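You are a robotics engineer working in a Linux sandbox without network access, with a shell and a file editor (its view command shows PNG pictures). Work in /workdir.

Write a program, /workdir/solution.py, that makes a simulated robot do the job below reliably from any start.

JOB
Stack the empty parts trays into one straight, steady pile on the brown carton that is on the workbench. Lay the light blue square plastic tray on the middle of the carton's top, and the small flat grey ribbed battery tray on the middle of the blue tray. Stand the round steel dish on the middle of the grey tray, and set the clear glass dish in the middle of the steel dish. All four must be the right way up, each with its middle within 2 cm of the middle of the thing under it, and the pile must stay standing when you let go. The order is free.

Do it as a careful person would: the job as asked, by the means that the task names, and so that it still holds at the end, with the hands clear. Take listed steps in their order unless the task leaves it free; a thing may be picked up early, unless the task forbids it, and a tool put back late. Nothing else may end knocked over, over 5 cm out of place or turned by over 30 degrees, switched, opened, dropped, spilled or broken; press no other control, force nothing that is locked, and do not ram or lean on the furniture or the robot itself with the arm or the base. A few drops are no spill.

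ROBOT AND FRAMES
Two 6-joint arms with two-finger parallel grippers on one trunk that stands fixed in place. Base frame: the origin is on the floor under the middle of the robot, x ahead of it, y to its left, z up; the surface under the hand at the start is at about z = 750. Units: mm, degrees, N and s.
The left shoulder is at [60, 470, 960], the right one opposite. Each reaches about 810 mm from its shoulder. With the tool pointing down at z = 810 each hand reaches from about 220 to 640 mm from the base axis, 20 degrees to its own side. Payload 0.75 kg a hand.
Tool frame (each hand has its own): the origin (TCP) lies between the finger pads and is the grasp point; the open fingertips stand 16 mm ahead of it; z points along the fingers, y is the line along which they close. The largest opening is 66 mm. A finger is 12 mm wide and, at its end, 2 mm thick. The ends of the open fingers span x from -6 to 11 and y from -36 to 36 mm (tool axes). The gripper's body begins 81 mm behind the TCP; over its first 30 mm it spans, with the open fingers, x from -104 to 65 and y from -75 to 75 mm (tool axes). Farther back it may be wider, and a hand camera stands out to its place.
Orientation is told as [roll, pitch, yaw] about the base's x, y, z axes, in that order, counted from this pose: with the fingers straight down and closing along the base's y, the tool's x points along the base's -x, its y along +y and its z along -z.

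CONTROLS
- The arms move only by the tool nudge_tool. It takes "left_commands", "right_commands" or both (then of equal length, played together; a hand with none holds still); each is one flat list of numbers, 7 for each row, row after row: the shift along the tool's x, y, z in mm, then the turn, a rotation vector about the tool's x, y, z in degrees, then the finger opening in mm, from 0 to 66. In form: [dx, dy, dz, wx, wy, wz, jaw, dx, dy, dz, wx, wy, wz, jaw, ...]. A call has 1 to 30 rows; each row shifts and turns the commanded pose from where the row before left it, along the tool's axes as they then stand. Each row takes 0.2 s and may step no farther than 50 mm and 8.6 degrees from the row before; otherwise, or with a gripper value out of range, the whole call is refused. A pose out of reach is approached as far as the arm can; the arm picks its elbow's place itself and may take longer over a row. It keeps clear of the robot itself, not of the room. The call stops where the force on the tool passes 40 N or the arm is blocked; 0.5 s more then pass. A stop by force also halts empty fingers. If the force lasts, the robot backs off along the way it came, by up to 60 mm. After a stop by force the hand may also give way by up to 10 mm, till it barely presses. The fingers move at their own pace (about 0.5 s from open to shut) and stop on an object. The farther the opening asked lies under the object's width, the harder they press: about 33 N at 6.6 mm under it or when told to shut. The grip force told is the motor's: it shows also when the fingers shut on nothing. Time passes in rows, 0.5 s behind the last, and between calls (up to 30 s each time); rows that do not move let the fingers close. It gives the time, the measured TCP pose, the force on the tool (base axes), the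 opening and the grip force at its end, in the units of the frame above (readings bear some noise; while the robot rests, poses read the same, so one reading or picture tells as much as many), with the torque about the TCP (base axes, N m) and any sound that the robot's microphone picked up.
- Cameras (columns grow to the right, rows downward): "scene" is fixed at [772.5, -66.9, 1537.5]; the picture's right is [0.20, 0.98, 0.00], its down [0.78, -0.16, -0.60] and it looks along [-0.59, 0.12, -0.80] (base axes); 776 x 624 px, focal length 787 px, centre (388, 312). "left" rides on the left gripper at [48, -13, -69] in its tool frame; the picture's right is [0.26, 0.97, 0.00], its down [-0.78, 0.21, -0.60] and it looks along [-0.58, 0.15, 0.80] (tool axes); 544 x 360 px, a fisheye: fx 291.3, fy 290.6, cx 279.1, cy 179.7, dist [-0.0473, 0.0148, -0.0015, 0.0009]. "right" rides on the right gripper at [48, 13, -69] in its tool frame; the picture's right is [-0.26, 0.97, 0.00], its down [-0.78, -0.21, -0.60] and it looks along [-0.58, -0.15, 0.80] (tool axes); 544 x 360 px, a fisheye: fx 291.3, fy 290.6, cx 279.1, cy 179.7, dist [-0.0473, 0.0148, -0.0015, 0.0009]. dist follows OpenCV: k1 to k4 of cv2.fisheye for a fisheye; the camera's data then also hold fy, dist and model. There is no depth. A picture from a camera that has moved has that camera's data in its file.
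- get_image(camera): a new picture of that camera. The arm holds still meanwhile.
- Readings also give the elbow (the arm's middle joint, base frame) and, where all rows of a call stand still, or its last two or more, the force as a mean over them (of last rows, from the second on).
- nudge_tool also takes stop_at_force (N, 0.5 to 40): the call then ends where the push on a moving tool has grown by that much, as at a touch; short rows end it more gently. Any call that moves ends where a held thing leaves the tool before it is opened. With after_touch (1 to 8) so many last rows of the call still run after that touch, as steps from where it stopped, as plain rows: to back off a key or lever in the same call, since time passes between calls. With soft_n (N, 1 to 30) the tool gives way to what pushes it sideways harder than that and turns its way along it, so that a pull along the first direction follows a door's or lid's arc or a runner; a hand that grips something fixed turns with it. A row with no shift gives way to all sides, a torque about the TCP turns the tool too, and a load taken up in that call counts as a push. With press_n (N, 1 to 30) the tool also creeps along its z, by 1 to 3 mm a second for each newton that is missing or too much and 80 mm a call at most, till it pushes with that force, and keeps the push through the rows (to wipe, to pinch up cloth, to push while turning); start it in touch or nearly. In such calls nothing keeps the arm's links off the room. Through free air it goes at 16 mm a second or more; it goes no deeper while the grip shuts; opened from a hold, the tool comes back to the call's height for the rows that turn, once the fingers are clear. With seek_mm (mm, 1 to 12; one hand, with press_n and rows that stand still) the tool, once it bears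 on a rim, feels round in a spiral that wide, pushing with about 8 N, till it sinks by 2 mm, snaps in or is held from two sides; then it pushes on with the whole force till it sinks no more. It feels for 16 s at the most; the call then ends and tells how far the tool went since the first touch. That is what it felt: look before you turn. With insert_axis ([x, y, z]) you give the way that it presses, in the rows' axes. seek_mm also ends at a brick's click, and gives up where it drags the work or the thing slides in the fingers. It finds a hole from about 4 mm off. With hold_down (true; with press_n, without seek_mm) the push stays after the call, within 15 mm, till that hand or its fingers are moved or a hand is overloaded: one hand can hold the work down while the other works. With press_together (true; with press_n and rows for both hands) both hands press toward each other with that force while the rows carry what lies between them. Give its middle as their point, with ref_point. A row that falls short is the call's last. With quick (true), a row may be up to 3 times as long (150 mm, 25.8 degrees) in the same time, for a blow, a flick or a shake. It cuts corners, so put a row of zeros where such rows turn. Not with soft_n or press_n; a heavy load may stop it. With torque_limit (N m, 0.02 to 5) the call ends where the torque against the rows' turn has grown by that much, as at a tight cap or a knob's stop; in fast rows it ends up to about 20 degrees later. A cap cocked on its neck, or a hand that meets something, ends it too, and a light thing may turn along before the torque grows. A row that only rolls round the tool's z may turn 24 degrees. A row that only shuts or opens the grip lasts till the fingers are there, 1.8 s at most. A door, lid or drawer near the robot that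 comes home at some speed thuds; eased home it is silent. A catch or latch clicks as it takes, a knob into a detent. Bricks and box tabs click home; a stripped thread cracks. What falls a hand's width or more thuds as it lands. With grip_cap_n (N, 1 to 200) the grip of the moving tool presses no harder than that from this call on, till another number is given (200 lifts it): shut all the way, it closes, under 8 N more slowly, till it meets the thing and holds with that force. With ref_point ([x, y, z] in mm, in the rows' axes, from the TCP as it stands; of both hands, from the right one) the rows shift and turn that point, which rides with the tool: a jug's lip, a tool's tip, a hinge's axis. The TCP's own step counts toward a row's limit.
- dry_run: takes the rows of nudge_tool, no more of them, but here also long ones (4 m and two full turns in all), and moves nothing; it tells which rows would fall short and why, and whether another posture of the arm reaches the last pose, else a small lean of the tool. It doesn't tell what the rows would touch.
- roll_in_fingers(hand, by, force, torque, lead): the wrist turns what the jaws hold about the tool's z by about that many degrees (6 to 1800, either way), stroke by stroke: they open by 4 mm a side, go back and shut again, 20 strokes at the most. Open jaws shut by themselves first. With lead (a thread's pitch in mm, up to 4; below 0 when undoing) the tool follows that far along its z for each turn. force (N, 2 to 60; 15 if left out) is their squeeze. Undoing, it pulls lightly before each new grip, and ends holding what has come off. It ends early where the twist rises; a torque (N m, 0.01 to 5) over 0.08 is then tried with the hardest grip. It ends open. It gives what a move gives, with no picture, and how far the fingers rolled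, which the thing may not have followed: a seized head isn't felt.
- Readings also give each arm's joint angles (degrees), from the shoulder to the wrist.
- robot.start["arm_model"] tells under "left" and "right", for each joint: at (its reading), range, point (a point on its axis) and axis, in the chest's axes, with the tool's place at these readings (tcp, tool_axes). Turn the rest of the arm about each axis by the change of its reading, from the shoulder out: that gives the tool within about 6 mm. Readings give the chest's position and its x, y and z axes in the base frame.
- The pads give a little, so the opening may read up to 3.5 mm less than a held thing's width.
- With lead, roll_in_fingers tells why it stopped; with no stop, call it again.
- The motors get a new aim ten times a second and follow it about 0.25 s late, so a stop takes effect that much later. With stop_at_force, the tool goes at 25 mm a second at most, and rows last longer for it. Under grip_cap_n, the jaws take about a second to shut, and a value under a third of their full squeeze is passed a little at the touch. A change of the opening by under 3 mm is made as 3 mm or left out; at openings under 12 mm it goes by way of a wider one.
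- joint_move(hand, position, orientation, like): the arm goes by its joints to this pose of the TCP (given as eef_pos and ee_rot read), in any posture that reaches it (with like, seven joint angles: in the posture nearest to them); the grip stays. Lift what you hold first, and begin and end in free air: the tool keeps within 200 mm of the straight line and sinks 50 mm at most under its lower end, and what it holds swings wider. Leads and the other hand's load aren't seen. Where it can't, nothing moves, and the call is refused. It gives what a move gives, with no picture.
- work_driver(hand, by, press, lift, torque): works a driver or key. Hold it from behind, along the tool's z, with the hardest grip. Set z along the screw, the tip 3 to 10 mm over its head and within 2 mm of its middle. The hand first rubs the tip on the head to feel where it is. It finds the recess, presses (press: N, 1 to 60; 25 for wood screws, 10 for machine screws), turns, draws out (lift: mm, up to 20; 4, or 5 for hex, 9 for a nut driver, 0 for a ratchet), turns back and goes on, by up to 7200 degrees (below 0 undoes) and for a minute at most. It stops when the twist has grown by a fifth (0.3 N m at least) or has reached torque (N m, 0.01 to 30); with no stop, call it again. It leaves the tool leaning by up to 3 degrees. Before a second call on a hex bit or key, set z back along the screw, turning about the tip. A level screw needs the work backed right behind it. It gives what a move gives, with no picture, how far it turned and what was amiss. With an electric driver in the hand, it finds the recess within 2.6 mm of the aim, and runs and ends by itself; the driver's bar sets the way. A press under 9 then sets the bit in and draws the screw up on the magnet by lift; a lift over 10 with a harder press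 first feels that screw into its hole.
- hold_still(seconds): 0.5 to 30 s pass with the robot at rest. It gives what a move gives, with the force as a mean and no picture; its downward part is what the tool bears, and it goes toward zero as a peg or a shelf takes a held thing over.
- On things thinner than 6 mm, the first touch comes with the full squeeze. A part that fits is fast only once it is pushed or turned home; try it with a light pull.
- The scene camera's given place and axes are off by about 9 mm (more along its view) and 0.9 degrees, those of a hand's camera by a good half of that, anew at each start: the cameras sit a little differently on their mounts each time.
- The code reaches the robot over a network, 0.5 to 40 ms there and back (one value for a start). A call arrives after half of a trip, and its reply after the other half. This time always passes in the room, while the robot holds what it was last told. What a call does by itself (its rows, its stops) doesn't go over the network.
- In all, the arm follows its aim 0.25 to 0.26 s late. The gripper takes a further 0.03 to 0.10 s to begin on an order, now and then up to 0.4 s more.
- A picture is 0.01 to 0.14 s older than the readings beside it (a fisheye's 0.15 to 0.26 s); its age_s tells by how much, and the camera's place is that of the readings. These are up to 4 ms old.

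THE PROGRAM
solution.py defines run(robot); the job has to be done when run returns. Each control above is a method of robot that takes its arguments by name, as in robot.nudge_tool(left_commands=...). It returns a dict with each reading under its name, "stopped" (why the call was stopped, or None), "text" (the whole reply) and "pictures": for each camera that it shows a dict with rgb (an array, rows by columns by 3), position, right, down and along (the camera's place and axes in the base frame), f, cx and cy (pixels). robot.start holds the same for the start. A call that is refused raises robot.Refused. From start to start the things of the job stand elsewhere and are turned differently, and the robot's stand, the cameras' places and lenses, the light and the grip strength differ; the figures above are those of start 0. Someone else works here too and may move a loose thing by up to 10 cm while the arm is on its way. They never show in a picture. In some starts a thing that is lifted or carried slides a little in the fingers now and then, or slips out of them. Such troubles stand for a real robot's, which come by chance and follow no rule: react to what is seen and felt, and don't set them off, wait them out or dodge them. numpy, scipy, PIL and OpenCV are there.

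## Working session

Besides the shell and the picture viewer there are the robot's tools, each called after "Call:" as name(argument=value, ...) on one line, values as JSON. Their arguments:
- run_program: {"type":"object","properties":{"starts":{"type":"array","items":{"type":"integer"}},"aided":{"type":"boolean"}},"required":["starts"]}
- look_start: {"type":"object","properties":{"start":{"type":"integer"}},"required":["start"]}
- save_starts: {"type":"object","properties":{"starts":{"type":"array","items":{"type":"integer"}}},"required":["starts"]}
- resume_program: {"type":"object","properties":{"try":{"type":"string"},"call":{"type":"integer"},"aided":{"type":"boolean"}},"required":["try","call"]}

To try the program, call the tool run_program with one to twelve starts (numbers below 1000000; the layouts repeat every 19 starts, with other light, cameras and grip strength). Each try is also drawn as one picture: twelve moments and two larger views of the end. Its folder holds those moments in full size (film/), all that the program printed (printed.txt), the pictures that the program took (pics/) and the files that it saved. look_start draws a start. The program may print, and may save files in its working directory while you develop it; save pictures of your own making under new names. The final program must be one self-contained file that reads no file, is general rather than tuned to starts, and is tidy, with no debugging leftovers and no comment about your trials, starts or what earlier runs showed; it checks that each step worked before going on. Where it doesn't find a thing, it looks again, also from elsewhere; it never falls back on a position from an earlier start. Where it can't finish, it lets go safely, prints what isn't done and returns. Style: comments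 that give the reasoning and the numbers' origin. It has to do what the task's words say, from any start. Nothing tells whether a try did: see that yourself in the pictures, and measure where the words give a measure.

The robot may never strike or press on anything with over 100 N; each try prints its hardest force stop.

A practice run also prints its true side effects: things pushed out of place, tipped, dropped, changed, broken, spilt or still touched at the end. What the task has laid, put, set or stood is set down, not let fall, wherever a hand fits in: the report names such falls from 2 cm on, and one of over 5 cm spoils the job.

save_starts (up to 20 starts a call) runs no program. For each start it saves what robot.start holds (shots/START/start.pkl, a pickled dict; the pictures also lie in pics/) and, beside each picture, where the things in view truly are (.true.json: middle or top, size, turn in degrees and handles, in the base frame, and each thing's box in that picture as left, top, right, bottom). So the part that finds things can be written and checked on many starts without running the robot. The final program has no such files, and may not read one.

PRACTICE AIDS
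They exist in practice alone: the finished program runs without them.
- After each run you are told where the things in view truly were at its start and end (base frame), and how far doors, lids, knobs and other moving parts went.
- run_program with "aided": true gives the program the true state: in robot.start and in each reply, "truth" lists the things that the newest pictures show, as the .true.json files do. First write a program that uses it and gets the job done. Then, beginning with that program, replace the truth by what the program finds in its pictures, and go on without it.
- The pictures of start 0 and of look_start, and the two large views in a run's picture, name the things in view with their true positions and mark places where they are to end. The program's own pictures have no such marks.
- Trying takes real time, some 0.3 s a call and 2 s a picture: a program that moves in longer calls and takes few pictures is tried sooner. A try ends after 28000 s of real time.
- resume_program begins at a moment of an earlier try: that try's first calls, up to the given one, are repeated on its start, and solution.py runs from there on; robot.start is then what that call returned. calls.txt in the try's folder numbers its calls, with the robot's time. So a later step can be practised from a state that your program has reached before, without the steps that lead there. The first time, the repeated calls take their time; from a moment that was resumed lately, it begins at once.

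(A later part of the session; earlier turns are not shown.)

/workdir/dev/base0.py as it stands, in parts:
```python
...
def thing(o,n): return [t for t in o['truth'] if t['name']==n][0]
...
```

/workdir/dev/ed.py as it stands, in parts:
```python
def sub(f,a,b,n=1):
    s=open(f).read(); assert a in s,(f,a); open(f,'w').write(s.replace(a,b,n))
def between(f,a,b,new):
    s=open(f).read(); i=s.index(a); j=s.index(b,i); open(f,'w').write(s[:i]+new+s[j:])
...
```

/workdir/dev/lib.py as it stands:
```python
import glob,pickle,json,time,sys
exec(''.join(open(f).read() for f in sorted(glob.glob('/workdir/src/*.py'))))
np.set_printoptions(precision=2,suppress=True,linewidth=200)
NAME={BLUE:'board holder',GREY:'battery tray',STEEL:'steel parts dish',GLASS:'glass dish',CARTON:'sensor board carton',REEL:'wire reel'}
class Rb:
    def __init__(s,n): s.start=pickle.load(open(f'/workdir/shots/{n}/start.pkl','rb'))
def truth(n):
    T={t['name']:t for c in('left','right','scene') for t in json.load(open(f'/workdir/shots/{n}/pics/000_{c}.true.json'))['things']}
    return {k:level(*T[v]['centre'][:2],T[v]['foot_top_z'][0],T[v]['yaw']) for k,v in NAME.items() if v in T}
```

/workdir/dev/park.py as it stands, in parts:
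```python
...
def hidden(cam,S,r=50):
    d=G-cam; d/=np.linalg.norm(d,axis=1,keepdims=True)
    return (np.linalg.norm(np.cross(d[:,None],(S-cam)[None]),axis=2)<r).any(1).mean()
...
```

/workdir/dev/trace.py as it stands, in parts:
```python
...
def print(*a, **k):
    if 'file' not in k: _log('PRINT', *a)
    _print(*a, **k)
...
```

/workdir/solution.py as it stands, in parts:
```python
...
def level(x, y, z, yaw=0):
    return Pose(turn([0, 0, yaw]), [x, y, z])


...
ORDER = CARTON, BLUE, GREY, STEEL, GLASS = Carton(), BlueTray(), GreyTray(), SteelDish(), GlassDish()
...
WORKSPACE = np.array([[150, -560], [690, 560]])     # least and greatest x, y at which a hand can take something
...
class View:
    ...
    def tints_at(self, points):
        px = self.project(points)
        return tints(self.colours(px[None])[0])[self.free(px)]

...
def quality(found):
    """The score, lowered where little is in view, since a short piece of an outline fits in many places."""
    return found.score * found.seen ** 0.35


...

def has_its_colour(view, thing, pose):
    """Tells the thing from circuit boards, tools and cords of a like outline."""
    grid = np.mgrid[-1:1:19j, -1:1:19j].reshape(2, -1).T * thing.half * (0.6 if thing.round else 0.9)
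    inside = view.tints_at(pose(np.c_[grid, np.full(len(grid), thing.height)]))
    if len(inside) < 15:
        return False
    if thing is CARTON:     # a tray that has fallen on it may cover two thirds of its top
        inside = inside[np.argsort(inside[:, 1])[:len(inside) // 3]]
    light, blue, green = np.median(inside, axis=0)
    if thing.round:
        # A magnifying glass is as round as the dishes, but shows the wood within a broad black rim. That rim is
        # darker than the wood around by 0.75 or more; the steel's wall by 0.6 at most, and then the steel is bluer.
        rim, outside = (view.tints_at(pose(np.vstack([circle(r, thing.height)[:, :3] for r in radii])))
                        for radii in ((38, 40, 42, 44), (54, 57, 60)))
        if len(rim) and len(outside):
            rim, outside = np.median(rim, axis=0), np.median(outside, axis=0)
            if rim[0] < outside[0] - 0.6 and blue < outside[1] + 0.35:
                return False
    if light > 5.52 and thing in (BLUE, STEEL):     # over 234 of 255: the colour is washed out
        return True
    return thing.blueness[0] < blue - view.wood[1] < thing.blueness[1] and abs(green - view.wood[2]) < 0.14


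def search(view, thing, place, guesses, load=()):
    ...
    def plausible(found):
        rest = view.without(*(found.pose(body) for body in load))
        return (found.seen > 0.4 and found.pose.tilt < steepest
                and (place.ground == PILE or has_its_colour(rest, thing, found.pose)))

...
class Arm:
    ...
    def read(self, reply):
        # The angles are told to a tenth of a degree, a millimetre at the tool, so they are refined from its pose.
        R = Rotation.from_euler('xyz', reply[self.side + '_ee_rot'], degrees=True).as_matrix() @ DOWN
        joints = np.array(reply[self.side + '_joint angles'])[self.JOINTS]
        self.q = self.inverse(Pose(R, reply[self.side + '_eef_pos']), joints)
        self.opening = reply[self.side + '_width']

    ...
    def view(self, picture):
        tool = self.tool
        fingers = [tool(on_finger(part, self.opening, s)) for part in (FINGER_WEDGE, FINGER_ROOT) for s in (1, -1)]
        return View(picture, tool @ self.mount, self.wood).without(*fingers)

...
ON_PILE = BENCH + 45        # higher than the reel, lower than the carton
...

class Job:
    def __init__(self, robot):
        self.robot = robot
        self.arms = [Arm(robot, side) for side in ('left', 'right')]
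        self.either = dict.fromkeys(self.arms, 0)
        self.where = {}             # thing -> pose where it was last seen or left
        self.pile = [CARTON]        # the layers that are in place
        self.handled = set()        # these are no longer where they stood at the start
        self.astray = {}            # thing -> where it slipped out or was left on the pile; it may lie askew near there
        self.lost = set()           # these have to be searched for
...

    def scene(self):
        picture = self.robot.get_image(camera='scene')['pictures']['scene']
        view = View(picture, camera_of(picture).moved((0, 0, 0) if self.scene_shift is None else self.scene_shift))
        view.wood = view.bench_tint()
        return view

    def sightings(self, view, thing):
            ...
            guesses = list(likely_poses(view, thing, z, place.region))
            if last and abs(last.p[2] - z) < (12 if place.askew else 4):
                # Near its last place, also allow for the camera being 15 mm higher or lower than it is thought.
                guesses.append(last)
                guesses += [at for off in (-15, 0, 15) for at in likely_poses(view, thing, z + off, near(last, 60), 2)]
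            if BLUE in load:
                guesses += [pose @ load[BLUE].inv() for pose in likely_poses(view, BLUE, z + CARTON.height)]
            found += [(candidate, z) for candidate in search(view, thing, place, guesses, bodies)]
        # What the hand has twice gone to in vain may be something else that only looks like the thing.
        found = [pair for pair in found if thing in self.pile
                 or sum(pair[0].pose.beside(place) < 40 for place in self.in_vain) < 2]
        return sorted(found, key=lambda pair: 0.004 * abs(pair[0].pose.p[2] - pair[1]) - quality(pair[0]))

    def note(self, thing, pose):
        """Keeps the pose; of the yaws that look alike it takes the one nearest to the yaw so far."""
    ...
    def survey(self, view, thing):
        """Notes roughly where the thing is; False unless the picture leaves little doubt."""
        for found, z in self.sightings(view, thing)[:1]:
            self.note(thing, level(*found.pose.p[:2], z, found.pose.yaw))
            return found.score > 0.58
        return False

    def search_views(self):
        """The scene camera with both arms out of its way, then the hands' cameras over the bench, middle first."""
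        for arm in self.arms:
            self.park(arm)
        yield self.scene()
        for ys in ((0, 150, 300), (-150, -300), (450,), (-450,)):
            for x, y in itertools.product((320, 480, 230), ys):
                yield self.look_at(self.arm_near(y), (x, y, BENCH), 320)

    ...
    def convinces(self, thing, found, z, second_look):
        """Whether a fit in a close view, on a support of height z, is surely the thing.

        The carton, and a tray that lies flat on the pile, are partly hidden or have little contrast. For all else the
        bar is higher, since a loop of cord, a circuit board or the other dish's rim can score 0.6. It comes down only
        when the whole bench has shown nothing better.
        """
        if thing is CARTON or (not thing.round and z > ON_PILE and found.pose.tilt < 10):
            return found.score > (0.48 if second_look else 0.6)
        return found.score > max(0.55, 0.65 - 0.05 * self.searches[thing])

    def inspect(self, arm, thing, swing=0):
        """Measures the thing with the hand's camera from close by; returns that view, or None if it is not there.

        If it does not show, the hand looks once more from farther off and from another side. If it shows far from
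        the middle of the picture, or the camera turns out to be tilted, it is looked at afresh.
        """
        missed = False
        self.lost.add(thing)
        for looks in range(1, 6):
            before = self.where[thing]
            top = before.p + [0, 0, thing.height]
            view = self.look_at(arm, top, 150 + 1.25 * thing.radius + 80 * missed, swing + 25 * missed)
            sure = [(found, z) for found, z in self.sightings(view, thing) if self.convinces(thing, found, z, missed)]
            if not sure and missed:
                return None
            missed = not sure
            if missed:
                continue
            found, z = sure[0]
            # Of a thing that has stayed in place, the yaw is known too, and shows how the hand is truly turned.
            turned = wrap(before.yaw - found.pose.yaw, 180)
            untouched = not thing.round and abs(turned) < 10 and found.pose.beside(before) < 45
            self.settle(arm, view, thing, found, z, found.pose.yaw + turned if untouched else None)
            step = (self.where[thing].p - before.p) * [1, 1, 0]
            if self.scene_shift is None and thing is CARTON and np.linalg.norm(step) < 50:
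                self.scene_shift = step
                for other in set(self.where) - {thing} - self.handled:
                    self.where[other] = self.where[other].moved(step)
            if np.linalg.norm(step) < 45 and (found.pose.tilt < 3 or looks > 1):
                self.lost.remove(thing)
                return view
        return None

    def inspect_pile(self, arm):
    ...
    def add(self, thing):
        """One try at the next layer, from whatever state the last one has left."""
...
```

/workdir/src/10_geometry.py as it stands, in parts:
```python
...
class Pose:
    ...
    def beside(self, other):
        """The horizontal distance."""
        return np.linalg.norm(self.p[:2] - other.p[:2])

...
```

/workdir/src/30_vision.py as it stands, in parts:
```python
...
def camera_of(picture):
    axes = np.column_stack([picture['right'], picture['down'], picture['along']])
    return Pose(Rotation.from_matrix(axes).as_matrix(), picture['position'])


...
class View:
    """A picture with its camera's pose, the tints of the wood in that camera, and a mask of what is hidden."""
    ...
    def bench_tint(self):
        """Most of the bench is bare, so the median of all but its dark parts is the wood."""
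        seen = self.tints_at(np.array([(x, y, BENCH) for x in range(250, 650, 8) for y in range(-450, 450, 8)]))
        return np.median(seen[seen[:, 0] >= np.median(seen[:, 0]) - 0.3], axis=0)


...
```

```bash
cd /workdir && cat dev/ed.py; cat dev/trace.py | head -70; grep -n "survey\|\.scene()" src/*.py
```

```text
def sub(f,a,b,n=1):
    s=open(f).read(); assert a in s,(f,a); open(f,'w').write(s.replace(a,b,n))
def between(f,a,b,new):
    s=open(f).read(); i=s.index(a); j=s.index(b,i); open(f,'w').write(s[:i]+new+s[j:])
T='src/20_things.py';V='src/30_vision.py';A='src/40_arm.py';P='src/50_plan.py';J='src/60_job.py';TR='dev/trace.py'


# ---- development trace ----
import pickle, time, traceback
RELEASE = False
np.set_printoptions(precision=1, suppress=True, linewidth=200)
_LOG = open('log.txt', 'w'); _S = {'truth': None, 't': 0, 'n': 0, 'k': -1, 'job': None, 'views': []}
_NAME = {BLUE: 'board holder', GREY: 'battery tray', STEEL: 'steel parts dish', GLASS: 'glass dish', CARTON: 'sensor board carton'}
def _log(*a): print('%5.0f #%d' % (_S['t'], _S['n']), *a, file=_LOG, flush=True)
def _true(thing):
    for t in _S['truth'] or []:
        if t['name'] == _NAME.get(thing): return t
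def _vs(thing, pose):
    t = _true(thing)
    if not t: return 'at %s y%.0f t%.1f' % (pose.p, pose.yaw, pose.tilt)
    return 'err %s yaw %.0f tilt %.1f/%d' % (pose([0, 0, thing.height / 2]) - t['centre'], 0 if thing.round else wrap(pose.yaw - t['yaw'], 180), pose.tilt, t['tilt'])
class _Spy:
    def __init__(s, r): s.r = r; s.start = r.start; s.Refused = r.Refused
    def __getattr__(s, k):
        f = getattr(s.r, k)
        def g(**kw):
            o = f(**kw); _S['n'] += 1; _S['k'] += k == 'get_image'
            _S['truth'] = o.get('truth', _S['truth']); _S['t'] = o.get('t', _S['t'])
            if k == 'nudge_tool':
                _S['reply'] = o
                if o['stopped']: _log('STOPPED', o['stopped'])
                side = 'left' if 'left_commands' in kw else 'right'
                if np.linalg.norm(o[side + '_ft_force']) > 33: _log('   force', o[side + '_ft_force'])
            return o
        return g
def _wrap(cls, name, before=None, after=None):
    f = getattr(cls, name)
    def g(self, *a, **k):
        if before: before(self, *a, **k)
        o = f(self, *a, **k)
        if after: after(self, o, *a, **k)
        return o
    setattr(cls, name, g)
_track = track
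def track(view, thing, belief, piled, starts):
    o = _track(view, thing, belief, piled, starts); expected = belief.pose
    job = _S['job']; role = 'hold' if job.held and job.held.thing is thing else 'track'
    _log('  ', role + ('*' if len(starts) > 9 else '+' if role == 'hold' and starts else ''), thing, '%.2f %.2f s%.0f' % (o.score, o.seen, o.surprise), o.pose.minus(expected), _vs(thing, o.pose), 'sp%.1f' % np.sqrt(np.linalg.eigvalsh(np.linalg.inv(o.weight)[:2, :2]).max()))
    _S['views'].append((_S['n'], thing.name, (view.camera.R, view.camera.p), (expected.R, expected.p), (o.pose.R, o.pose.p), np.packbits(view.hidden), (piled, view.wood, role), belief.weight, _true(thing), _S['k']))
    return o
def _sight(self, o, view, thing):
    _log('   sight', thing, ' | '.join('%.2f %.2f z%d %s' % (f.score, f.seen, z, _vs(thing, f.pose)) for f, z in o[:1] + [x for x in o if x[0].pose.beside(o[0][0].pose) > 8][:1]))
    _S['views'].append((_S['n'], thing.name, (view.camera.R, view.camera.p), None, None, np.packbits(view.hidden), view.wood, None, _true(thing), _S['k']))
_wrap(Job, 'sightings', after=_sight)
def _plan(self, p, thing, *a):
    if p.grasp is None: return _log('PLAN', thing, 'NONE')
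    g = p.grasp; a, b = g.arm.posture(self.where[thing] @ g.tool), g.arm.posture(p.goal @ g.tool)
    _log('PLAN', thing, g.arm.side, '%.1f' % p.cost, 'g%d' % [x is g.grip for x in thing.grips].index(True), 'lean %.0f' % np.degrees(np.arctan2(abs(g.tool.R[2, 0]), abs(g.tool.R[2, 2]))), np.round(a), np.round(b), 'goal', p.goal.p, '%.0f' % p.goal.yaw)
_wrap(Job, 'plan', after=_plan)
_wrap(Job, 'vantage', after=lambda self, o, goal, poor: _log('vantage', (o @ self.held.pose).p - goal.p))
for _n in ('pick', 'line_up', 'lower', 'let_go', 'inspect_pile', 'find', 'set_aside'):
    _wrap(Job, _n, before=(lambda n: lambda self, *a: _log(n))(_n))
def _state(self, o, *a):
    out = []
    for th in self.pile:
        t = _true(th)
        if t: out.append('%s %s t%d' % (th.name[:5], np.array(t['centre']) - [0, 0, th.height / 2], t['tilt']))
    _log('PILE', *out)
_wrap(Job, 'inspect_pile', after=_state)
_wrap(Arm, 'set_jaw', after=lambda self, o, jaw: _log('   jaw', jaw, self.opening, _S['reply'][self.side + '_finger_force'], 'bias', self.bias))
def _moved(self, o, pose, jaw=None, speed=120, within=None, touching=False):
    e = self.tool.minus(pose)
    if touching or (within and np.linalg.norm(e[:3]) > 2) or np.linalg.norm(e[:3]) > 9: _log('   move', 'touch' if touching else '', e)
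_wrap(Arm, 'move', after=_moved)
def _sent(self, o, *a, **k):
src/60_job.py:152:    def survey(self, view, thing):
src/60_job.py:163:        yield self.scene()
src/60_job.py:283:        view = self.scene()
src/60_job.py:519:                if not self.survey(self.scene(), CARTON):
src/60_job.py:604:        view = self.scene()
src/60_job.py:605:        self.lost = {thing for thing in ORDER if not self.survey(view, thing)}
```

```bash
cd /workdir && cat > /tmp/e11.py <<'E'
exec(open('dev/ed.py').read())
# vision: top tints helper, bare carton, workspace
sub(V,'''def has_its_colour(view, thing, pose):
    """Tells the thing from circuit boards, tools and cords of a like outline."""
    grid = np.mgrid[-1:1:19j, -1:1:19j].reshape(2, -1).T * thing.half * (0.6 if thing.round else 0.9)
    inside = view.tints_at(pose(np.c_[grid, np.full(len(grid), thing.height)]))
    if len(inside) < 15:
''','''def top_tints(view, thing, pose):
    grid = np.mgrid[-1:1:19j, -1:1:19j].reshape(2, -1).T * thing.half * (0.6 if thing.round else 0.9)
    return view.tints_at(pose(np.c_[grid, np.full(len(grid), thing.height)]))


def is_all_cardboard(view, pose):
    """Nowhere is the bare carton's top bluer than the wood by over 0.1; trays and equipment are by 0.3 and more."""
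    return np.quantile(top_tints(view, CARTON, pose)[:, 1], 0.87) < view.wood[1] + 0.18


def has_its_colour(view, thing, pose):
    """Tells the thing from circuit boards, tools and cords of a like outline."""
    inside = top_tints(view, thing, pose)
    if len(inside) < 15:
''')
sub(V,'''        return (found.seen > 0.4 and found.pose.tilt < steepest
''','''        in_reach = (WORKSPACE[0] < found.pose.p[:2]).all() and (found.pose.p[:2] < WORKSPACE[1]).all()
        return (in_reach and found.seen > 0.4 and found.pose.tilt < steepest
''')
# job
sub(J,'''class Job:
    def __init__''','''def merit(sighting):
    """A fit's quality, less 0.004 for each millimetre that it lies over or under its support."""
    found, z = sighting
    return quality(found) - 0.004 * abs(found.pose.p[2] - z)


class Job:
    def __init__''')
sub(J,'''    def scene(self):
        picture = self.robot.get_image(camera='scene')['pictures']['scene']
''','''    def scene(self, reply=None):
        picture = (reply or self.robot.get_image(camera='scene'))['pictures']['scene']
''')
sub(J,'''        # What the hand has twice gone to in vain may be''','''        if thing is CARTON and not self.astray:     # nothing can have got onto it yet
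            found = [pair for pair in found if is_all_cardboard(view, pair[0].pose)]
        # What the hand has twice gone to in vain may be''')
sub(J,'''        return sorted(found, key=lambda pair: 0.004 * abs(pair[0].pose.p[2] - pair[1]) - quality(pair[0]))
''','''        return sorted(found, key=merit, reverse=True)
''')
between(J,'    def survey(self, view, thing):','    def search_views','''    def survey(self, thing, *views):
        """Notes roughly where the thing is, by the picture that shows it best; False unless it leaves little doubt."""
        sightings = [pair for view in views for pair in self.sightings(view, thing)]
        if not sightings:
            return False
        found, z = max(sightings, key=merit)
        self.note(thing, level(*found.pose.p[:2], z, found.pose.yaw))
        return found.score > 0.58

''')
between(J,'        The carton, and a tray that lies flat on the pile, are partly','    def inspect(self','''        The carton, and a tray that lies flat on the pile, are partly hidden or have little contrast. Shadows on the
        wood can score 0.55 as the carton, though, so less than that will do only where the carton is expected.
        For all else the bar is higher, since a loop of cord, a circuit board or the other dish's rim can score 0.6.
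        The bars come down when the whole bench has shown nothing better.
        """
        eased = 0.05 * self.searches[thing]
        if thing is CARTON and thing in self.lost:
            return found.score > max(0.48, 0.6 - eased)
        if thing is CARTON or (not thing.round and z > ON_PILE and found.pose.tilt < 10):
            return found.score > (0.48 if second_look else 0.6)
        return found.score > max(0.55, 0.65 - eased)

''')
sub(J,'''        missed = False
        self.lost.add(thing)
''','''        missed = False
''')
sub(J,'''            if not sure and missed:
                return None
''','''            if not sure and missed:
                break
''')
sub(J,'''                self.lost.remove(thing)
                return view
        return None
''','''                self.lost.discard(thing)
                return view
        self.lost.add(thing)
        return None
''')
sub(J,'''if not self.survey(self.scene(), CARTON):''','''if not self.survey(CARTON, self.scene()):''')
sub(J,'''        view = self.scene()
        self.lost = {thing for thing in ORDER if not self.survey(view, thing)}
''','''        views = self.scene(self.robot.start), self.scene()      # the arms hide different things in each
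        self.lost = {thing for thing in ORDER if not self.survey(thing, *views)}
''')
E
python3 /tmp/e11.py && sh dev/build.sh final && awk 'length>120{print FILENAME": "FNR}' solution.py; python3 -m pyflakes solution.py 2>&1 | head; diff old/solution_v10.py solution.py | grep -c '^[<>]'; grep -n "survey\|\.lost" dev/inject_*.py dev/trace.py; cat dev/build.sh
```

```text
1500 solution.py
python3.13: No module named pyflakes
70
dev/inject_g.py:6:    if thing is not BLUE and thing not in _done and thing not in self.lost and not self.held:
dev/inject_i.py:6:    if thing is not BLUE and thing not in _done and thing not in self.lost and not self.held:
dev/inject_r.py:14:    _survey = Job.survey
dev/inject_r.py:15:    def survey(self, view, thing):
dev/inject_r.py:17:            self.where[BLUE] = level(*t['centre'][:2], 800, t['yaw']); self.where[CARTON] = level(*c['centre'][:2], 750, c['yaw']); self.pile.append(BLUE); self.handled.add(BLUE); self.lost.discard(CARTON)
dev/inject_r.py:19:        return _survey(self, view, thing) or thing is CARTON
dev/inject_r.py:20:    Job.survey = survey
#!/bin/sh
cd /workdir; if [ "$1" = final ]; then cat src/*.py > solution.py; else cat src/*.py dev/trace.py > solution.py; fi; python3 -m py_compile solution.py && wc -l solution.py
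```

```bash
cd /workdir && cat > dev/bench_carton.py <<'E'
exec(open('/workdir/dev/lib.py').read())
import os
from multiprocessing import Pool
def one(n):
    st=Rb(n).start; pic=st['pictures']['scene']; v=View(pic,camera_of(pic)); v.wood=v.bench_tint(); T=truth(n)
    job=Job.__new__(Job); job.pile=[CARTON]; job.handled=set(); job.in_vain=[]; job.where={}; job.astray={}; job.held=None
    S=job.sightings(v,CARTON)
    good=[f for f,z in S if f.pose.beside(T[CARTON])<50]; bad=[f for f,z in S if f.pose.beside(T[CARTON])>=50]
    t=top_tints(v,CARTON,good[0].pose if good else T[CARTON])
    return n,good[0].score if good else 0,bad[0].score if bad else 0,np.quantile(t[:,1],0.87)-v.wood[1] if len(t) else 9
with Pool(2) as p: R=np.array(p.map(one,sorted(int(x) for x in os.listdir('/workdir/shots'))))
print(np.percentile(R[:,1:],[0,2,10,50,90,98,100],axis=0))
print(R[(R[:,1]<0.6)|(R[:,2]>R[:,1]-0.05)|(R[:,3]>0.1)])
E
time python3 dev/bench_carton.py
```

```text
[[ 0.    0.   -0.32]
 [ 0.    0.   -0.26]
 [ 0.78  0.   -0.22]
 [ 0.86  0.   -0.16]
 [ 0.9   0.4  -0.04]
 [ 0.91  0.46  0.1 ]
 [ 0.92  0.6   0.39]]
[[213.     0.     0.     0.33]
 [215.     0.     0.4   -0.03]
 [218.     0.     0.     0.39]
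 [247.     0.52   0.     0.06]
 [253.     0.     0.    -0.12]
 [265.     0.     0.    -0.11]
 [270.     0.     0.39  -0.19]
 [277.     0.     0.     0.23]]
real	1m31.859s
user	2m45.844s
sys	0m2.988s
```

```bash
cd /workdir && sh dev/build.sh && cat > dev/inject_l.py <<'E'


# ---- fault injection: the scene camera shows nothing at the start ----
_survey = Job.survey
def survey(self, thing, *views):
    return _survey(self, thing, *views[-1:]) if len(views) < 2 else False
Job.survey = survey
_views = Job.search_views
def search_views(self):
    for i, view in enumerate(_views(self)):
        if i == 0 and len(self.pile) == 1 and not self.handled: view.hidden[:] = 1
        yield view
Job.search_views = search_views
E
cat dev/sum.py | head -30; cat dev/lg.sh
```

```text
1593 solution.py
"""compact summary of runs: python3 dev/sum.py 012 [-v]"""
import sys,glob,re,numpy as np
def vec(s): return np.array([float(x) for x in s.split()])
for d in sorted(glob.glob(f'/workdir/runs/{sys.argv[1]}*'),key=lambda d:int(d.split('start')[-1])):
    L=open(d+'/log.txt').read().split('\n'); print('==',d.split('/')[-1],[l for l in L if l.strip()][-1].strip())
    hold=None;rel=None;n=0;plan='';sc={};pile=''
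    for l in L:
        t=l.split(None,2)
        if len(t)<3 or not t[1].startswith('#'):
            if l.strip(): print('   ',l[:200])
            continue
        c,b=t[1],t[2]
        m=re.match(r'(hold[*+]?|track|sight) (carton|\w+ \w+) ([\d.]+) ([\d.]+).*?(?:err|at) \[(.*?)\](?: yaw (\S+) tilt (\S+))?',b)
        if b.startswith('PLAN'): plan=' '.join(b.split()[1:2]+b.split()[3:8])+(' RELAY' if ' 750. ]' in b or '750.]' in b else '')
        elif b=='pick': n=0;sc={};pick=None
        elif m:
            e=vec(m[5]); sc.setdefault(m[1][:4]+m[2][:2],[]).append(float(m[3]))
            if m[1]=='hold': hold=(e,m[7],c,float(m[3]))
            elif m[1].startswith('hold'):
                if float(m[3])>hold[3]+0.06: print('   ',c,'slid from %.2f'%hold[3],re.sub(' +',' ',b)[:110]); hold=(e,m[7],c)
            elif m[1]=='track' and hold and hold[2]==c: rel=(hold[0]-e)[:2];n+=1; tilt=hold[1]; hold=(*hold[:2],None)
        elif b=='lower' and rel is not None: print('  ',c,plan,'| looks',n,'rel',rel.round(1),'tilt',tilt,'|',' '.join('%s %.2f'%(k,min(v)) for k,v in sc.items())); rel=None
        elif b.startswith(('PRINT','STOPPED','force','INJECT ','NO INJ','find')): print('   ',c,b[:150])
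        elif b.startswith('PILE'): pile=b
    P=re.findall(r'(\w+) +\[(.*?)\] t(\d+)',pile); p=[vec(x[1]) for x in P]
    print('   END',' '.join('%s %.0f z%.1f t%s'%(P[i][0],np.linalg.norm((p[i]-p[i-1])[:2]),p[i][2],P[i][2]) for i in range(1,len(P))))
#!/bin/sh
# lg.sh run from to
awk -v a=$2 -v b=$3 '$2 ~ /^#/ {n=substr($2,2)+0; if(n>=a&&n<=b){$1="";print}}' /workdir/runs/$1/log.txt | sed 's/  */ /g; s/\[ /[/g; s/ tray//; s/ dish//; s/yaw 0 //' | cut -c1-135
```

Call:
run_program(starts=[330], aided=true)

```text
start 330: the program ran to its end; ended at 252 s after 155 calls; force stops 0; side effects: none; picture: runs/054_start330/film.png
truly, at the start (base frame, mm): board holder middle [450.0, 320.0, 797.0], turned -180.0 degrees; sensor board carton middle [424.0, 33.0, 775.0], turned 2.0 degrees; battery tray middle [477.0, -158.0, 754.0], turned -180.0 degrees; steel parts dish middle [301.0, -91.0, 763.0], turned -86.0 degrees; glass dish middle [323.0, 282.0, 766.0], turned -69.0 degrees; wire reel middle [450.0, 320.0, 770.0], turned 180.0 degrees; solder wire dispenser middle [536.0, -77.0, 758.0], turned 2.0 degrees; cross screwdriver middle [640.0, 235.0, 765.0], turned -175.0 degrees; sensor board middle [620.0, -80.0, 756.0], turned -96.0 degrees; controller board middle [620.0, 50.0, 758.0], turned -83.0 degrees; magnifying glass middle [620.0, 550.0, 759.0], turned -160.0 degrees; antistatic brush middle [722.0, 160.0, 756.0], turned -172.0 degrees; fume extractor switch middle [753.0, -113.0, 883.0], turned to -12.0 degrees (shut -12.0, open 12.0); soldering iron cord middle [621.0, -288.0, 757.0]; soldering iron middle [728.0, -189.0, 794.0], turned -90.0 degrees
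truly, at the end (base frame, mm): board holder middle [426.0, 32.0, 807.0], turned -178.0 degrees; sensor board carton middle [424.0, 33.0, 775.0], turned 2.0 degrees; battery tray middle [427.0, 34.0, 813.0], turned -87.0 degrees; steel parts dish middle [427.0, 35.0, 830.0], turned 20.0 degrees; glass dish middle [427.0, 35.0, 848.0], turned -153.0 degrees; cartridge fuse middle [545.0, -450.0, 753.0], turned -11.0 degrees; cartridge fuse middle [545.0, -500.0, 753.0], turned -11.0 degrees; leather desk pad middle [425.0, -688.0, 751.0], turned -179.0 degrees; usb stick middle [589.0, -541.0, 754.0], turned -110.0 degrees; soldering iron cord middle [621.0, -288.0, 757.0]; rechargeable battery middle [650.0, -390.0, 757.0], turned -180.0 degrees; rechargeable battery middle [630.0, -580.0, 757.0], turned -180.0 degrees; rechargeable battery middle [650.0, -550.0, 757.0], turned -180.0 degrees; solder wire dispenser middle [536.0, -77.0, 758.0], turned 2.0 degrees; debug adapter middle [466.0, -762.0, 766.0], turned -180.0 degrees
truly, parts that move: fume extractor switch turns from -12 (shut) to 12 (open) degrees: -12 at the start, -12 to -12 on the way, -12 at the end; extractor rotor turns from 0 (shut) to 360 (open) degrees: 0 at the start, 0 to 0 on the way, 0 at the end; temperature knob turns from 0 (shut) to 240 (open) degrees: 0 at the start, 0 to 0 on the way, 0 at the end; soldering station switch turns from -12 (shut) to 12 (open) degrees: -12 at the start, -12 to -12 on the way, -12 at the end
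```

```bash
cd /workdir && sh dev/build.sh && cat dev/inject_l.py >> solution.py && python3 -m py_compile solution.py
```

```text
1593 solution.py
```

Call:
run_program(starts=[330,221,204,216], aided=true)

```text
start 330: the program ran to its end; ended at 315 s after 185 calls; force stops 0; side effects: none; picture: runs/055_start330/film.png
truly, at the start (base frame, mm): board holder middle [450.0, 320.0, 797.0], turned -180.0 degrees; sensor board carton middle [424.0, 33.0, 775.0], turned 2.0 degrees; battery tray middle [477.0, -158.0, 754.0], turned -180.0 degrees; steel parts dish middle [301.0, -91.0, 763.0], turned -86.0 degrees; glass dish middle [323.0, 282.0, 766.0], turned -69.0 degrees; wire reel middle [450.0, 320.0, 770.0], turned 180.0 degrees; solder wire dispenser middle [536.0, -77.0, 758.0], turned 2.0 degrees; cross screwdriver middle [640.0, 235.0, 765.0], turned -175.0 degrees; sensor board middle [620.0, -80.0, 756.0], turned -96.0 degrees; controller board middle [620.0, 50.0, 758.0], turned -83.0 degrees; magnifying glass middle [620.0, 550.0, 759.0], turned -160.0 degrees; antistatic brush middle [722.0, 160.0, 756.0], turned -172.0 degrees; fume extractor switch middle [753.0, -113.0, 883.0], turned to -12.0 degrees (shut -12.0, open 12.0); soldering iron cord middle [621.0, -288.0, 757.0]; soldering iron middle [728.0, -189.0, 794.0], turned -90.0 degrees
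truly, at the end (base frame, mm): board holder middle [424.0, 33.0, 807.0], turned -179.0 degrees; sensor board carton middle [424.0, 33.0, 775.0], turned 2.0 degrees; battery tray middle [424.0, 30.0, 813.0], turned -87.0 degrees; steel parts dish middle [425.0, 31.0, 830.0], turned 20.0 degrees; glass dish middle [425.0, 31.0, 848.0], turned -155.0 degrees; cartridge fuse middle [545.0, -450.0, 753.0], turned -11.0 degrees; cartridge fuse middle [545.0, -500.0, 753.0], turned -11.0 degrees; usb stick middle [589.0, -541.0, 754.0], turned -110.0 degrees; leather desk pad middle [425.0, -688.0, 751.0], turned -179.0 degrees; soldering iron cord middle [621.0, -288.0, 757.0]; rechargeable battery middle [650.0, -390.0, 757.0], turned -180.0 degrees; rechargeable battery middle [630.0, -580.0, 757.0], turned -180.0 degrees; rechargeable battery middle [650.0, -550.0, 757.0], turned -180.0 degrees; solder wire dispenser middle [536.0, -77.0, 758.0], turned 2.0 degrees; debug adapter middle [466.0, -762.0, 766.0], turned -180.0 degrees
truly, parts that move: fume extractor switch turns from -12 (shut) to 12 (open) degrees: -12 at the start, -12 to -12 on the way, -12 at the end; ribbon cable turns from 0 (shut) to 80 (open) degrees: -0 at the start, -0 to -0 on the way, -0 at the end; extractor rotor turns from 0 (shut) to 360 (open) degrees: 0 at the start, 0 to 0 on the way, 0 at the end; temperature knob turns from 0 (shut) to 240 (open) degrees: 0 at the start, 0 to 0 on the way, 0 at the end

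start 221: the program ran to its end; ended at 428 s after 279 calls; force stops 0; side effects: none; picture: runs/055_start221/film.png
truly, at the start (base frame, mm): board holder middle [400.0, 270.0, 797.0], turned 180.0 degrees; sensor board carton middle [332.0, 79.0, 775.0], turned -89.0 degrees; battery tray middle [283.0, -163.0, 754.0], turned 180.0 degrees; steel parts dish middle [333.0, -339.0, 763.0], turned -108.0 degrees; glass dish middle [286.0, 246.0, 766.0], turned -4.0 degrees; solder wire dispenser middle [486.0, -128.0, 758.0], turned 2.0 degrees; wire reel middle [400.0, 270.0, 770.0], turned 180.0 degrees; sensor board middle [570.0, -130.0, 756.0], turned -96.0 degrees; soldering iron cord middle [571.0, -338.0, 757.0]; soldering iron middle [677.0, -240.0, 794.0], turned -90.0 degrees; fume extractor switch middle [703.0, -163.0, 883.0], turned to -12.0 degrees (shut -12.0, open 12.0); controller board middle [570.0, 0.0, 758.0], turned -83.0 degrees; cross screwdriver middle [590.0, 185.0, 765.0], turned -175.0 degrees; soldering iron stand middle [705.0, -240.0, 779.0], turned 180.0 degrees; extractor rotor middle [728.0, -120.0, 815.0], turned to 0.0 degrees (shut 0.0, open 360.0); rechargeable battery middle [600.0, -440.0, 757.0], turned 180.0 degrees
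truly, at the end (base frame, mm): board holder middle [335.0, 79.0, 807.0], turned -179.0 degrees; sensor board carton middle [332.0, 79.0, 775.0], turned -89.0 degrees; battery tray middle [338.0, 75.0, 813.0], turned 91.0 degrees; steel parts dish middle [345.0, 76.0, 830.0], turned 6.0 degrees; glass dish middle [345.0, 76.0, 848.0], turned -60.0 degrees; wire reel middle [400.0, 270.0, 770.0], turned -180.0 degrees; cartridge fuse middle [495.0, -500.0, 753.0], turned -11.0 degrees; cartridge fuse middle [495.0, -550.0, 753.0], turned -11.0 degrees; magnifying glass middle [570.0, 500.0, 759.0], turned -160.0 degrees; soldering iron cord middle [571.0, -338.0, 757.0]; rechargeable battery middle [600.0, -440.0, 757.0], turned 180.0 degrees; usb stick middle [538.0, -591.0, 754.0], turned -110.0 degrees; solder wire dispenser middle [486.0, -128.0, 758.0], turned 2.0 degrees; leather desk pad middle [374.0, -738.0, 751.0], turned -179.0 degrees; rechargeable battery middle [600.0, -600.0, 757.0], turned 180.0 degrees; rechargeable battery middle [580.0, -630.0, 757.0], turned 180.0 degrees
truly, parts that move: fume extractor switch turns from -12 (shut) to 12 (open) degrees: -12 at the start, -12 to -12 on the way, -12 at the end; extractor rotor turns from 0 (shut) to 360 (open) degrees: 0 at the start, 0 to 0 on the way, 0 at the end; temperature knob turns from 0 (shut) to 240 (open) degrees: 0 at the start, 0 to 0 on the way, 0 at the end; soldering station switch turns from -12 (shut) to 12 (open) degrees: -12 at the start, -12 to -12 on the way, -12 at the end
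Trouble: the blue tray does not go down onto its seat.
Trouble: the left arm's move ended early (stopped in row 4 (left hand): the held thing left the tool; the commanded pose is now the measured one).

start 204: the program ran to its end; ended at 756 s after 357 calls; force stops 0; side effects: none; picture: runs/055_start204/film.png
truly, at the start (base frame, mm): board holder middle [450.0, 270.0, 797.0], turned 180.0 degrees; sensor board carton middle [436.0, 83.0, 775.0], turned 176.0 degrees; battery tray middle [361.0, -81.0, 754.0], turned 180.0 degrees; steel parts dish middle [459.0, -323.0, 763.0], turned 33.0 degrees; glass dish middle [301.0, 45.0, 766.0], turned 87.0 degrees; wire reel middle [450.0, 270.0, 770.0], turned 180.0 degrees; solder wire dispenser middle [536.0, -128.0, 758.0], turned 2.0 degrees; cross screwdriver middle [640.0, 185.0, 765.0], turned -175.0 degrees; controller board middle [620.0, 0.0, 758.0], turned -83.0 degrees; sensor board middle [620.0, -130.0, 756.0], turned -96.0 degrees; antistatic brush middle [722.0, 110.0, 756.0], turned -172.0 degrees; soldering iron cord middle [621.0, -338.0, 757.0]; fume extractor switch middle [753.0, -163.0, 883.0], turned to -12.0 degrees (shut -12.0, open 12.0); soldering iron middle [727.0, -240.0, 794.0], turned -90.0 degrees
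truly, at the end (base frame, mm): board holder middle [430.0, 244.0, 797.0], turned 131.0 degrees; sensor board carton middle [436.0, 83.0, 775.0], turned 176.0 degrees; battery tray middle [361.0, -81.0, 754.0], turned 180.0 degrees; steel parts dish middle [459.0, -323.0, 763.0], turned 33.0 degrees; glass dish middle [301.0, 45.0, 766.0], turned 87.0 degrees; wire reel middle [452.0, 270.0, 770.0], turned -180.0 degrees; cartridge fuse middle [545.0, -500.0, 753.0], turned -11.0 degrees; cartridge fuse middle [545.0, -550.0, 753.0], turned -11.0 degrees; magnifying glass middle [620.0, 500.0, 759.0], turned -160.0 degrees; soldering iron cord middle [621.0, -338.0, 757.0]; usb stick middle [588.0, -591.0, 754.0], turned -110.0 degrees; solder wire dispenser middle [536.0, -128.0, 758.0], turned 2.0 degrees; rechargeable battery middle [650.0, -440.0, 757.0], turned 180.0 degrees; leather desk pad middle [424.0, -738.0, 751.0], turned -179.0 degrees; cross screwdriver middle [640.0, 185.0, 765.0], turned -175.0 degrees; rechargeable battery middle [630.0, -630.0, 757.0], turned 180.0 degrees
truly, parts that move: fume extractor switch turns from -12 (shut) to 12 (open) degrees: -12 at the start, -12 to -12 on the way, -12 at the end; temperature knob turns from 0 (shut) to 240 (open) degrees: 0 at the start, 0 to 0 on the way, 0 at the end; extractor rotor turns from 0 (shut) to 360 (open) degrees: 0 at the start, 0 to 0 on the way, 0 at the end
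Trouble: the blue tray is no longer under the hand.
Trouble: the blue tray is no longer under the hand.
Trouble: the blue tray is not where it was last seen.
Trouble: the blue tray is not where it was last seen.
Trouble: the blue tray is nowhere to be seen.
Trouble: the blue tray is no longer under the hand.
Trouble: the blue tray is no longer under the hand.
Trouble: the blue tray is not where it was last seen.
Trouble: the blue tray is nowhere to be seen.
Trouble: the blue tray is no longer under the hand.
Trouble: the blue tray is no longer under the hand.
Trouble: the blue tray is not where it was last seen.
Not done: the blue tray is not on the middle of the carton.
Not done: the grey tray is not on the middle of the blue tray.
Not done: the steel dish is not on the middle of the grey tray.
Not done: the glass dish is not on the middle of the steel dish.

start 216: the program ran to its end; ended at 291 s after 188 calls; force stops 0; side effects: none; picture: runs/055_start216/film.png
truly, at the start (base frame, mm): board holder middle [450.0, 320.0, 797.0], turned 180.0 degrees; sensor board carton middle [424.0, 33.0, 775.0], turned 2.0 degrees; battery tray middle [477.0, -158.0, 754.0], turned 180.0 degrees; steel parts dish middle [301.0, -91.0, 763.0], turned -86.0 degrees; glass dish middle [323.0, 282.0, 766.0], turned -69.0 degrees; wire reel middle [450.0, 320.0, 770.0], turned 180.0 degrees; solder wire dispenser middle [536.0, -78.0, 758.0], turned 2.0 degrees; sensor board middle [620.0, -80.0, 756.0], turned -96.0 degrees; cross screwdriver middle [640.0, 235.0, 765.0], turned -175.0 degrees; controller board middle [620.0, 50.0, 758.0], turned -83.0 degrees; soldering iron cord middle [621.0, -288.0, 757.0]; fume extractor switch middle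 [753.0, -113.0, 883.0], turned to -12.0 degrees (shut -12.0, open 12.0); soldering iron middle [727.0, -190.0, 794.0], turned -90.0 degrees; magnifying glass middle [620.0, 550.0, 759.0], turned -160.0 degrees
truly, at the end (base frame, mm): board holder middle [426.0, 34.0, 807.0], turned -178.0 degrees; sensor board carton middle [424.0, 33.0, 775.0], turned 2.0 degrees; battery tray middle [426.0, 33.0, 813.0], turned -87.0 degrees; steel parts dish middle [427.0, 34.0, 830.0], turned 71.0 degrees; glass dish middle [427.0, 34.0, 848.0], turned -154.0 degrees; wire reel middle [450.0, 320.0, 770.0], turned 180.0 degrees; cartridge fuse middle [545.0, -450.0, 753.0], turned -11.0 degrees; cartridge fuse middle [545.0, -500.0, 753.0], turned -11.0 degrees; leather desk pad middle [424.0, -688.0, 751.0], turned -179.0 degrees; usb stick middle [589.0, -541.0, 754.0], turned -110.0 degrees; magnifying glass middle [620.0, 550.0, 759.0], turned -160.0 degrees; soldering iron cord middle [621.0, -288.0, 757.0]; rechargeable battery middle [650.0, -390.0, 757.0], turned 180.0 degrees; rechargeable battery middle [630.0, -580.0, 757.0], turned 180.0 degrees; rechargeable battery middle [650.0, -550.0, 757.0], turned 180.0 degrees; cross screwdriver middle [640.0, 235.0, 765.0], turned -175.0 degrees
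truly, parts that move: fume extractor switch turns from -12 (shut) to 12 (open) degrees: -12 at the start, -12 to -12 on the way, -12 at the end; extractor rotor turns from 0 (shut) to 360 (open) degrees: 0 at the start, 0 to 0 on the way, 0 at the end; temperature knob turns from 0 (shut) to 240 (open) degrees: 0 at the start, 0 to 0 on the way, 0 at the end; soldering station switch turns from -12 (shut) to 12 (open) degrees: -12 at the start, -12 to -12 on the way, -12 at the end
Trouble: the steel dish is no longer under the hand.
```

```bash
cd /workdir && sh dev/lg.sh 055_start204 0 110 | cut -c1-170
```

```text
 #3 find
 #4 sight carton
 #6 sight carton 0.58 0.62 z750 err [-166.6 15.9 14.7] yaw 6 tilt 3.9/0 | 0.37 0.80 z750 err [-25. 27.8 -14.6] yaw -87 tilt 4.9/0
 #8 sight carton 0.48 1.00 z750 err [-166.3 7.6 6.5] yaw 8 tilt 8.3/0 | 0.48 1.00 z750 err [-167.3 22.4 7.7] yaw 8 tilt 8.4/0
 #10 sight carton 0.61 1.00 z750 err [-181.6 18.9 24.6] yaw 7 tilt 11.1/0 | 0.44 1.00 z750 err [-178.2 4.8 -6.6] yaw 7 tilt 4.3/0
 #12 sight carton 0.49 1.00 z750 err [-215.7 13.6 -0.3] yaw 8 tilt 5.0/0 | 0.48 1.00 z750 err [-214.1 -14.7 -1.9] yaw 8 tilt 5.0/0
 #14 sight carton 0.53 1.00 z750 err [-227. -8.9 -17.1] yaw 6 tilt 2.2/0 | 0.49 1.00 z750 err [-223.9 -29.7 21. ] yaw 5 tilt 5.0/0
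 #16 sight carton 0.40 0.76 z750 err [-194.4 63.4 2.9] yaw 11 tilt 1.6/0 | 0.40 0.82 z750 err [-190.1 17.3 4.4] yaw 11 tilt 2.9/0
 #18 sight carton 0.47 0.69 z750 err [-189.8 84.5 11.3] yaw 11 tilt 3.1/0 | 0.48 0.63 z750 err [-188.2 71.9 11. ] yaw 11 tilt 3.1/0
 #20 sight carton
 #22 sight carton 0.59 0.86 z750 err [-29.2 -13.2 -1.2] yaw 8 tilt 7.6/0 | 0.54 0.88 z750 err [-30. -2.3 -2.6] yaw 8 tilt 6.8/0
 #24 sight carton 0.51 0.83 z750 err [-47.6 -0.4 -20.7] yaw 7 tilt 7.7/0
 #26 sight carton
 #28 sight carton 0.57 0.81 z750 err [-38.9 -6.9 -16.3] yaw 8 tilt 11.6/0 | 0.36 0.82 z750 err [-49. 5.3 -1.5] yaw 9 tilt 3.2/0
 #30 sight carton 0.38 0.95 z750 err [-94.3 -4.9 1.9] yaw 5 tilt 5.7/0
 #31 move [1. -2.4 8.9 -1. -0.9 0.2]
 #32 sight carton 0.56 0.55 z750 err [-8.7 12.7 3.5] yaw 10 tilt 10.3/0 | 0.38 0.61 z750 err [10. 28. 3.3] yaw -80 tilt 9.2/0
 #34 sight carton 0.51 0.86 z750 err [-214.6 -23.5 -5.2] yaw 7 tilt 5.2/0 | 0.48 0.71 z750 err [-216.1 8.2 -2.3] yaw 4 tilt 0.5/0
 #36 sight carton 0.48 1.00 z750 err [-210.6 -22. 0.9] yaw 7 tilt 4.9/0 | 0.49 0.96 z750 err [-211.7 8.8 2.8] yaw 6 tilt 4.5/0
 #38 sight carton 0.61 1.00 z750 err [-232.6 -22.8 7.5] yaw 7 tilt 4.8/0 | 0.62 1.00 z750 err [-234. 7.9 10. ] yaw 6 tilt 4.7/0
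 #38 find
 #40 sight blue
 #42 sight blue 0.49 0.75 z750 err [138.5 -396.2 -38.6] yaw 22 tilt 10.4/0 | 0.47 0.76 z750 err [149.7 -404.7 -46.6] yaw 25 tilt 9.2/0
 #44 sight blue 0.50 1.00 z750 err [-66.9 2.7 -56.4] yaw 8 tilt 5.4/0 | 0.40 1.00 z750 err [-67.2 11.7 -49.9] yaw -81 tilt 5.3/0
 #46 sight blue 0.70 0.88 z750 err [-17.7 2.3 -28.1] yaw 10 tilt 11.1/0 | 0.50 0.94 z750 err [-2.7 -8.1 -44.5] yaw 15 tilt 3.9/0
 #48 sight blue 0.79 1.00 z750 err [-18.7 -3.6 -24. ] yaw 9 tilt 10.9/0 | 0.56 1.00 z750 err [11.6 -8.8 -51.8] yaw -80 tilt 7.7/0
 #48 find
 #50 sight grey
 #52 sight grey 0.78 1.00 z750 err [-31.9 -2.3 -39.6] yaw 6 tilt 10.4/0 | 0.50 1.00 z750 err [-45.1 12.9 -17.7] yaw 9 tilt 6.7/0
 #55 sight grey 0.83 1.00 z750 err [10.3 -6. -7.5] yaw -3 tilt 1.1/0 | 0.50 1.00 z750 err [10.3 13.3 -6.2] yaw -3 tilt 0.6/0
 #55 find
 #57 sight steel
 #59 sight steel 0.55 1.00 z750 err [-39.5 53.5 -14.7] tilt 7.6/0 | 0.52 1.00 z750 err [-45.1 61.9 -9.5] yaw 0 tilt 7.1/0
 #62 sight steel 0.88 0.81 z750 err [8. 5.2 4.1] tilt 2.2/0
 #64 sight steel 0.88 1.00 z750 err [0.7 0.9 0.9] tilt 1.3/0
 #64 find
 #66 sight glass
 #68 sight glass 0.54 1.00 z750 err [-40.6 -1.4 -26.3] tilt 0.4/0
 #70 sight glass 0.54 1.00 z750 err [-32.4 6.1 -33.8] tilt 0.5/0
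 #72 sight glass 0.67 1.00 z750 err [-54.9 -9.9 -36.8] tilt 0.4/0 | 0.36 1.00 z750 err [157.7 -317.4 -3.5] yaw 0 tilt 0.7/0
 #72 PLAN blue left 8.2 g0 lean 5 [436. 5. 44. -46.] [486. 3. 65. -147.] goal [200.9 47.1 800. ] 78
 #72 inspect_pile
 #74 sight carton 0.61 1.00 z750 err [-214.8 -28. -14.9] yaw 6 tilt 4.5/0 | 0.42 0.98 z750 err [-217.6 5.8 -7. ] yaw 3 tilt 1.5/0
 #76 sight carton 0.49 0.98 z750 err [-208.1 8.2 -0.9] yaw 6 tilt 4.3/0 | 0.48 1.00 z750 err [-207.1 -23.8 -2.8] yaw 6 tilt 4.6/0
 #78 sight carton 0.62 1.00 z750 err [-230.1 -24.3 5.1] yaw 6 tilt 4.5/0 | 0.62 1.00 z750 err [-231.1 6.9 7.6] yaw 6 tilt 4.9/0
 #78 PILE carto [436. 83. 750.] t0
 #79 move [0.2 -2.7 11.5 -1.4 -1.2 0.2]
 #80 sight blue 0.79 1.00 z750 err [-26.6 -0.5 -24.4] yaw 9 tilt 11.0/0 | 0.55 1.00 z750 err [3.1 -4.5 -53.8] yaw -80 tilt 7.9/0
 #82 sight blue 0.78 1.00 z750 err [-28.3 3.3 -26.1] yaw 9 tilt 10.6/0 | 0.54 0.99 z750 err [0.9 -0.9 -54. ] yaw -80 tilt 6.8/0
 #82 PLAN blue left 8.0 g0 lean 5 [425. 5. 43. -46.] [477. 3. 63. -146.] goal [202.5 58. 800. ] 77
 #82 pick
 #85 track blue 0.34 0.67 s5 [3.7 14.7 0.1 -0.1 -0.1 1.6] err [-26.7 19.6 -39.9] yaw 10 tilt 0.2/0 sp0.6
 #85 PRINT Trouble: the blue is no longer under the hand.
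 #85 PLAN blue left 8.3 g0 lean 5 [361. -7. 35. 56.] [421. -4. 56. 146.] goal [202.5 58. 800. ] -118
 #85 inspect_pile
 #86 move [-1.8 -1.3 -3.4 -0.3 0.6 -0. ]
 #88 sight carton 0.61 1.00 z750 err [-214.2 -18.5 -11.5] yaw 6 tilt 4.7/0 | 0.41 0.98 z750 err [-217. 14.3 -4.4] yaw 4 tilt 1.4/0
 #90 sight carton 0.48 1.00 z750 err [-207.5 -21.1 -0.9] yaw 6 tilt 4.5/0 | 0.48 0.99 z750 err [-208.4 10.7 0.9] yaw 6 tilt 4.4/0
 #92 sight carton 0.62 1.00 z750 err [-228.5 -22.3 7.1] yaw 5 tilt 4.6/0 | 0.63 1.00 z750 err [-229.4 9.3 9.8] yaw 5 tilt 4.7/0
 #92 PILE carto [436. 83. 750.] t0
 #93 move [2.2 -1.4 12.8 -1.1 -1.8 0.1]
 #94 sight blue 0.79 1.00 z750 err [-31.6 4.3 -26.2] yaw 8 tilt 10.6/0 | 0.56 1.00 z750 err [-1.5 -0.1 -55.7] yaw -81 tilt 7.5/0
 #96 sight blue 0.79 0.99 z750 err [-32.5 8.9 -27.1] yaw 8 tilt 10.3/0 | 0.54 0.97 z750 err [-3.5 5. -54.8] yaw -80 tilt 6.2/0
 #96 PLAN blue left 7.7 g0 lean 5 [354. -7. 35. 57.] [417. -3. 56. 147.] goal [204.9 63.5 800. ] -118
 #96 pick
 #99 track blue 0.05 0.70 s0 [-2.3 -1.7 0.2 -0. -0. 1.7] err [-34.5 9.8 -53.8] yaw 11 tilt 0.0/23 sp3.1
 #99 PRINT Trouble: the blue is no longer under the hand.
 #99 PLAN blue left 8.2 g0 lean 5 [419. 5. 42. -46.] [473. 3. 63. -145.] goal [204.9 63.5 800. ] 77
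 #99 inspect_pile
 #102 sight carton 0.60 1.00 z750 err [-211.7 -14.4 -9.2] yaw 6 tilt 5.0/0 | 0.49 0.99 z750 err [-212.8 17.9 -6.9] yaw 6 tilt 5.4/0
 #104 sight carton 0.49 1.00 z750 err [-203.9 -18.2 1.3] yaw 6 tilt 4.0/0 | 0.49 0.98 z750 err [-204.7 13.5 3. ] yaw 6 tilt 3.8/0
 #106 sight carton 0.62 1.00 z750 err [-226. -19.1 8.5] yaw 5 tilt 4.7/0 | 0.62 1.00 z750 err [-226.7 12.7 11.1] yaw 5 tilt 4.7/0
 #106 PILE carto [436. 83. 750.] t0
 #107 move [0. -2.2 9.7 -1.1 -1.2 0.7]
 #108 sight blue
 #110 sight blue 0.40 1.00 z790 err [-77.7 -9. -11.7] yaw -84 tilt 9.0/0 | 0.39 1.00 z790 err [-70.7 14.8 -16.3] yaw -84 tilt 6.1/0
 #110 PRINT Trouble: the blue is not where it was last seen.
 #110 find
```

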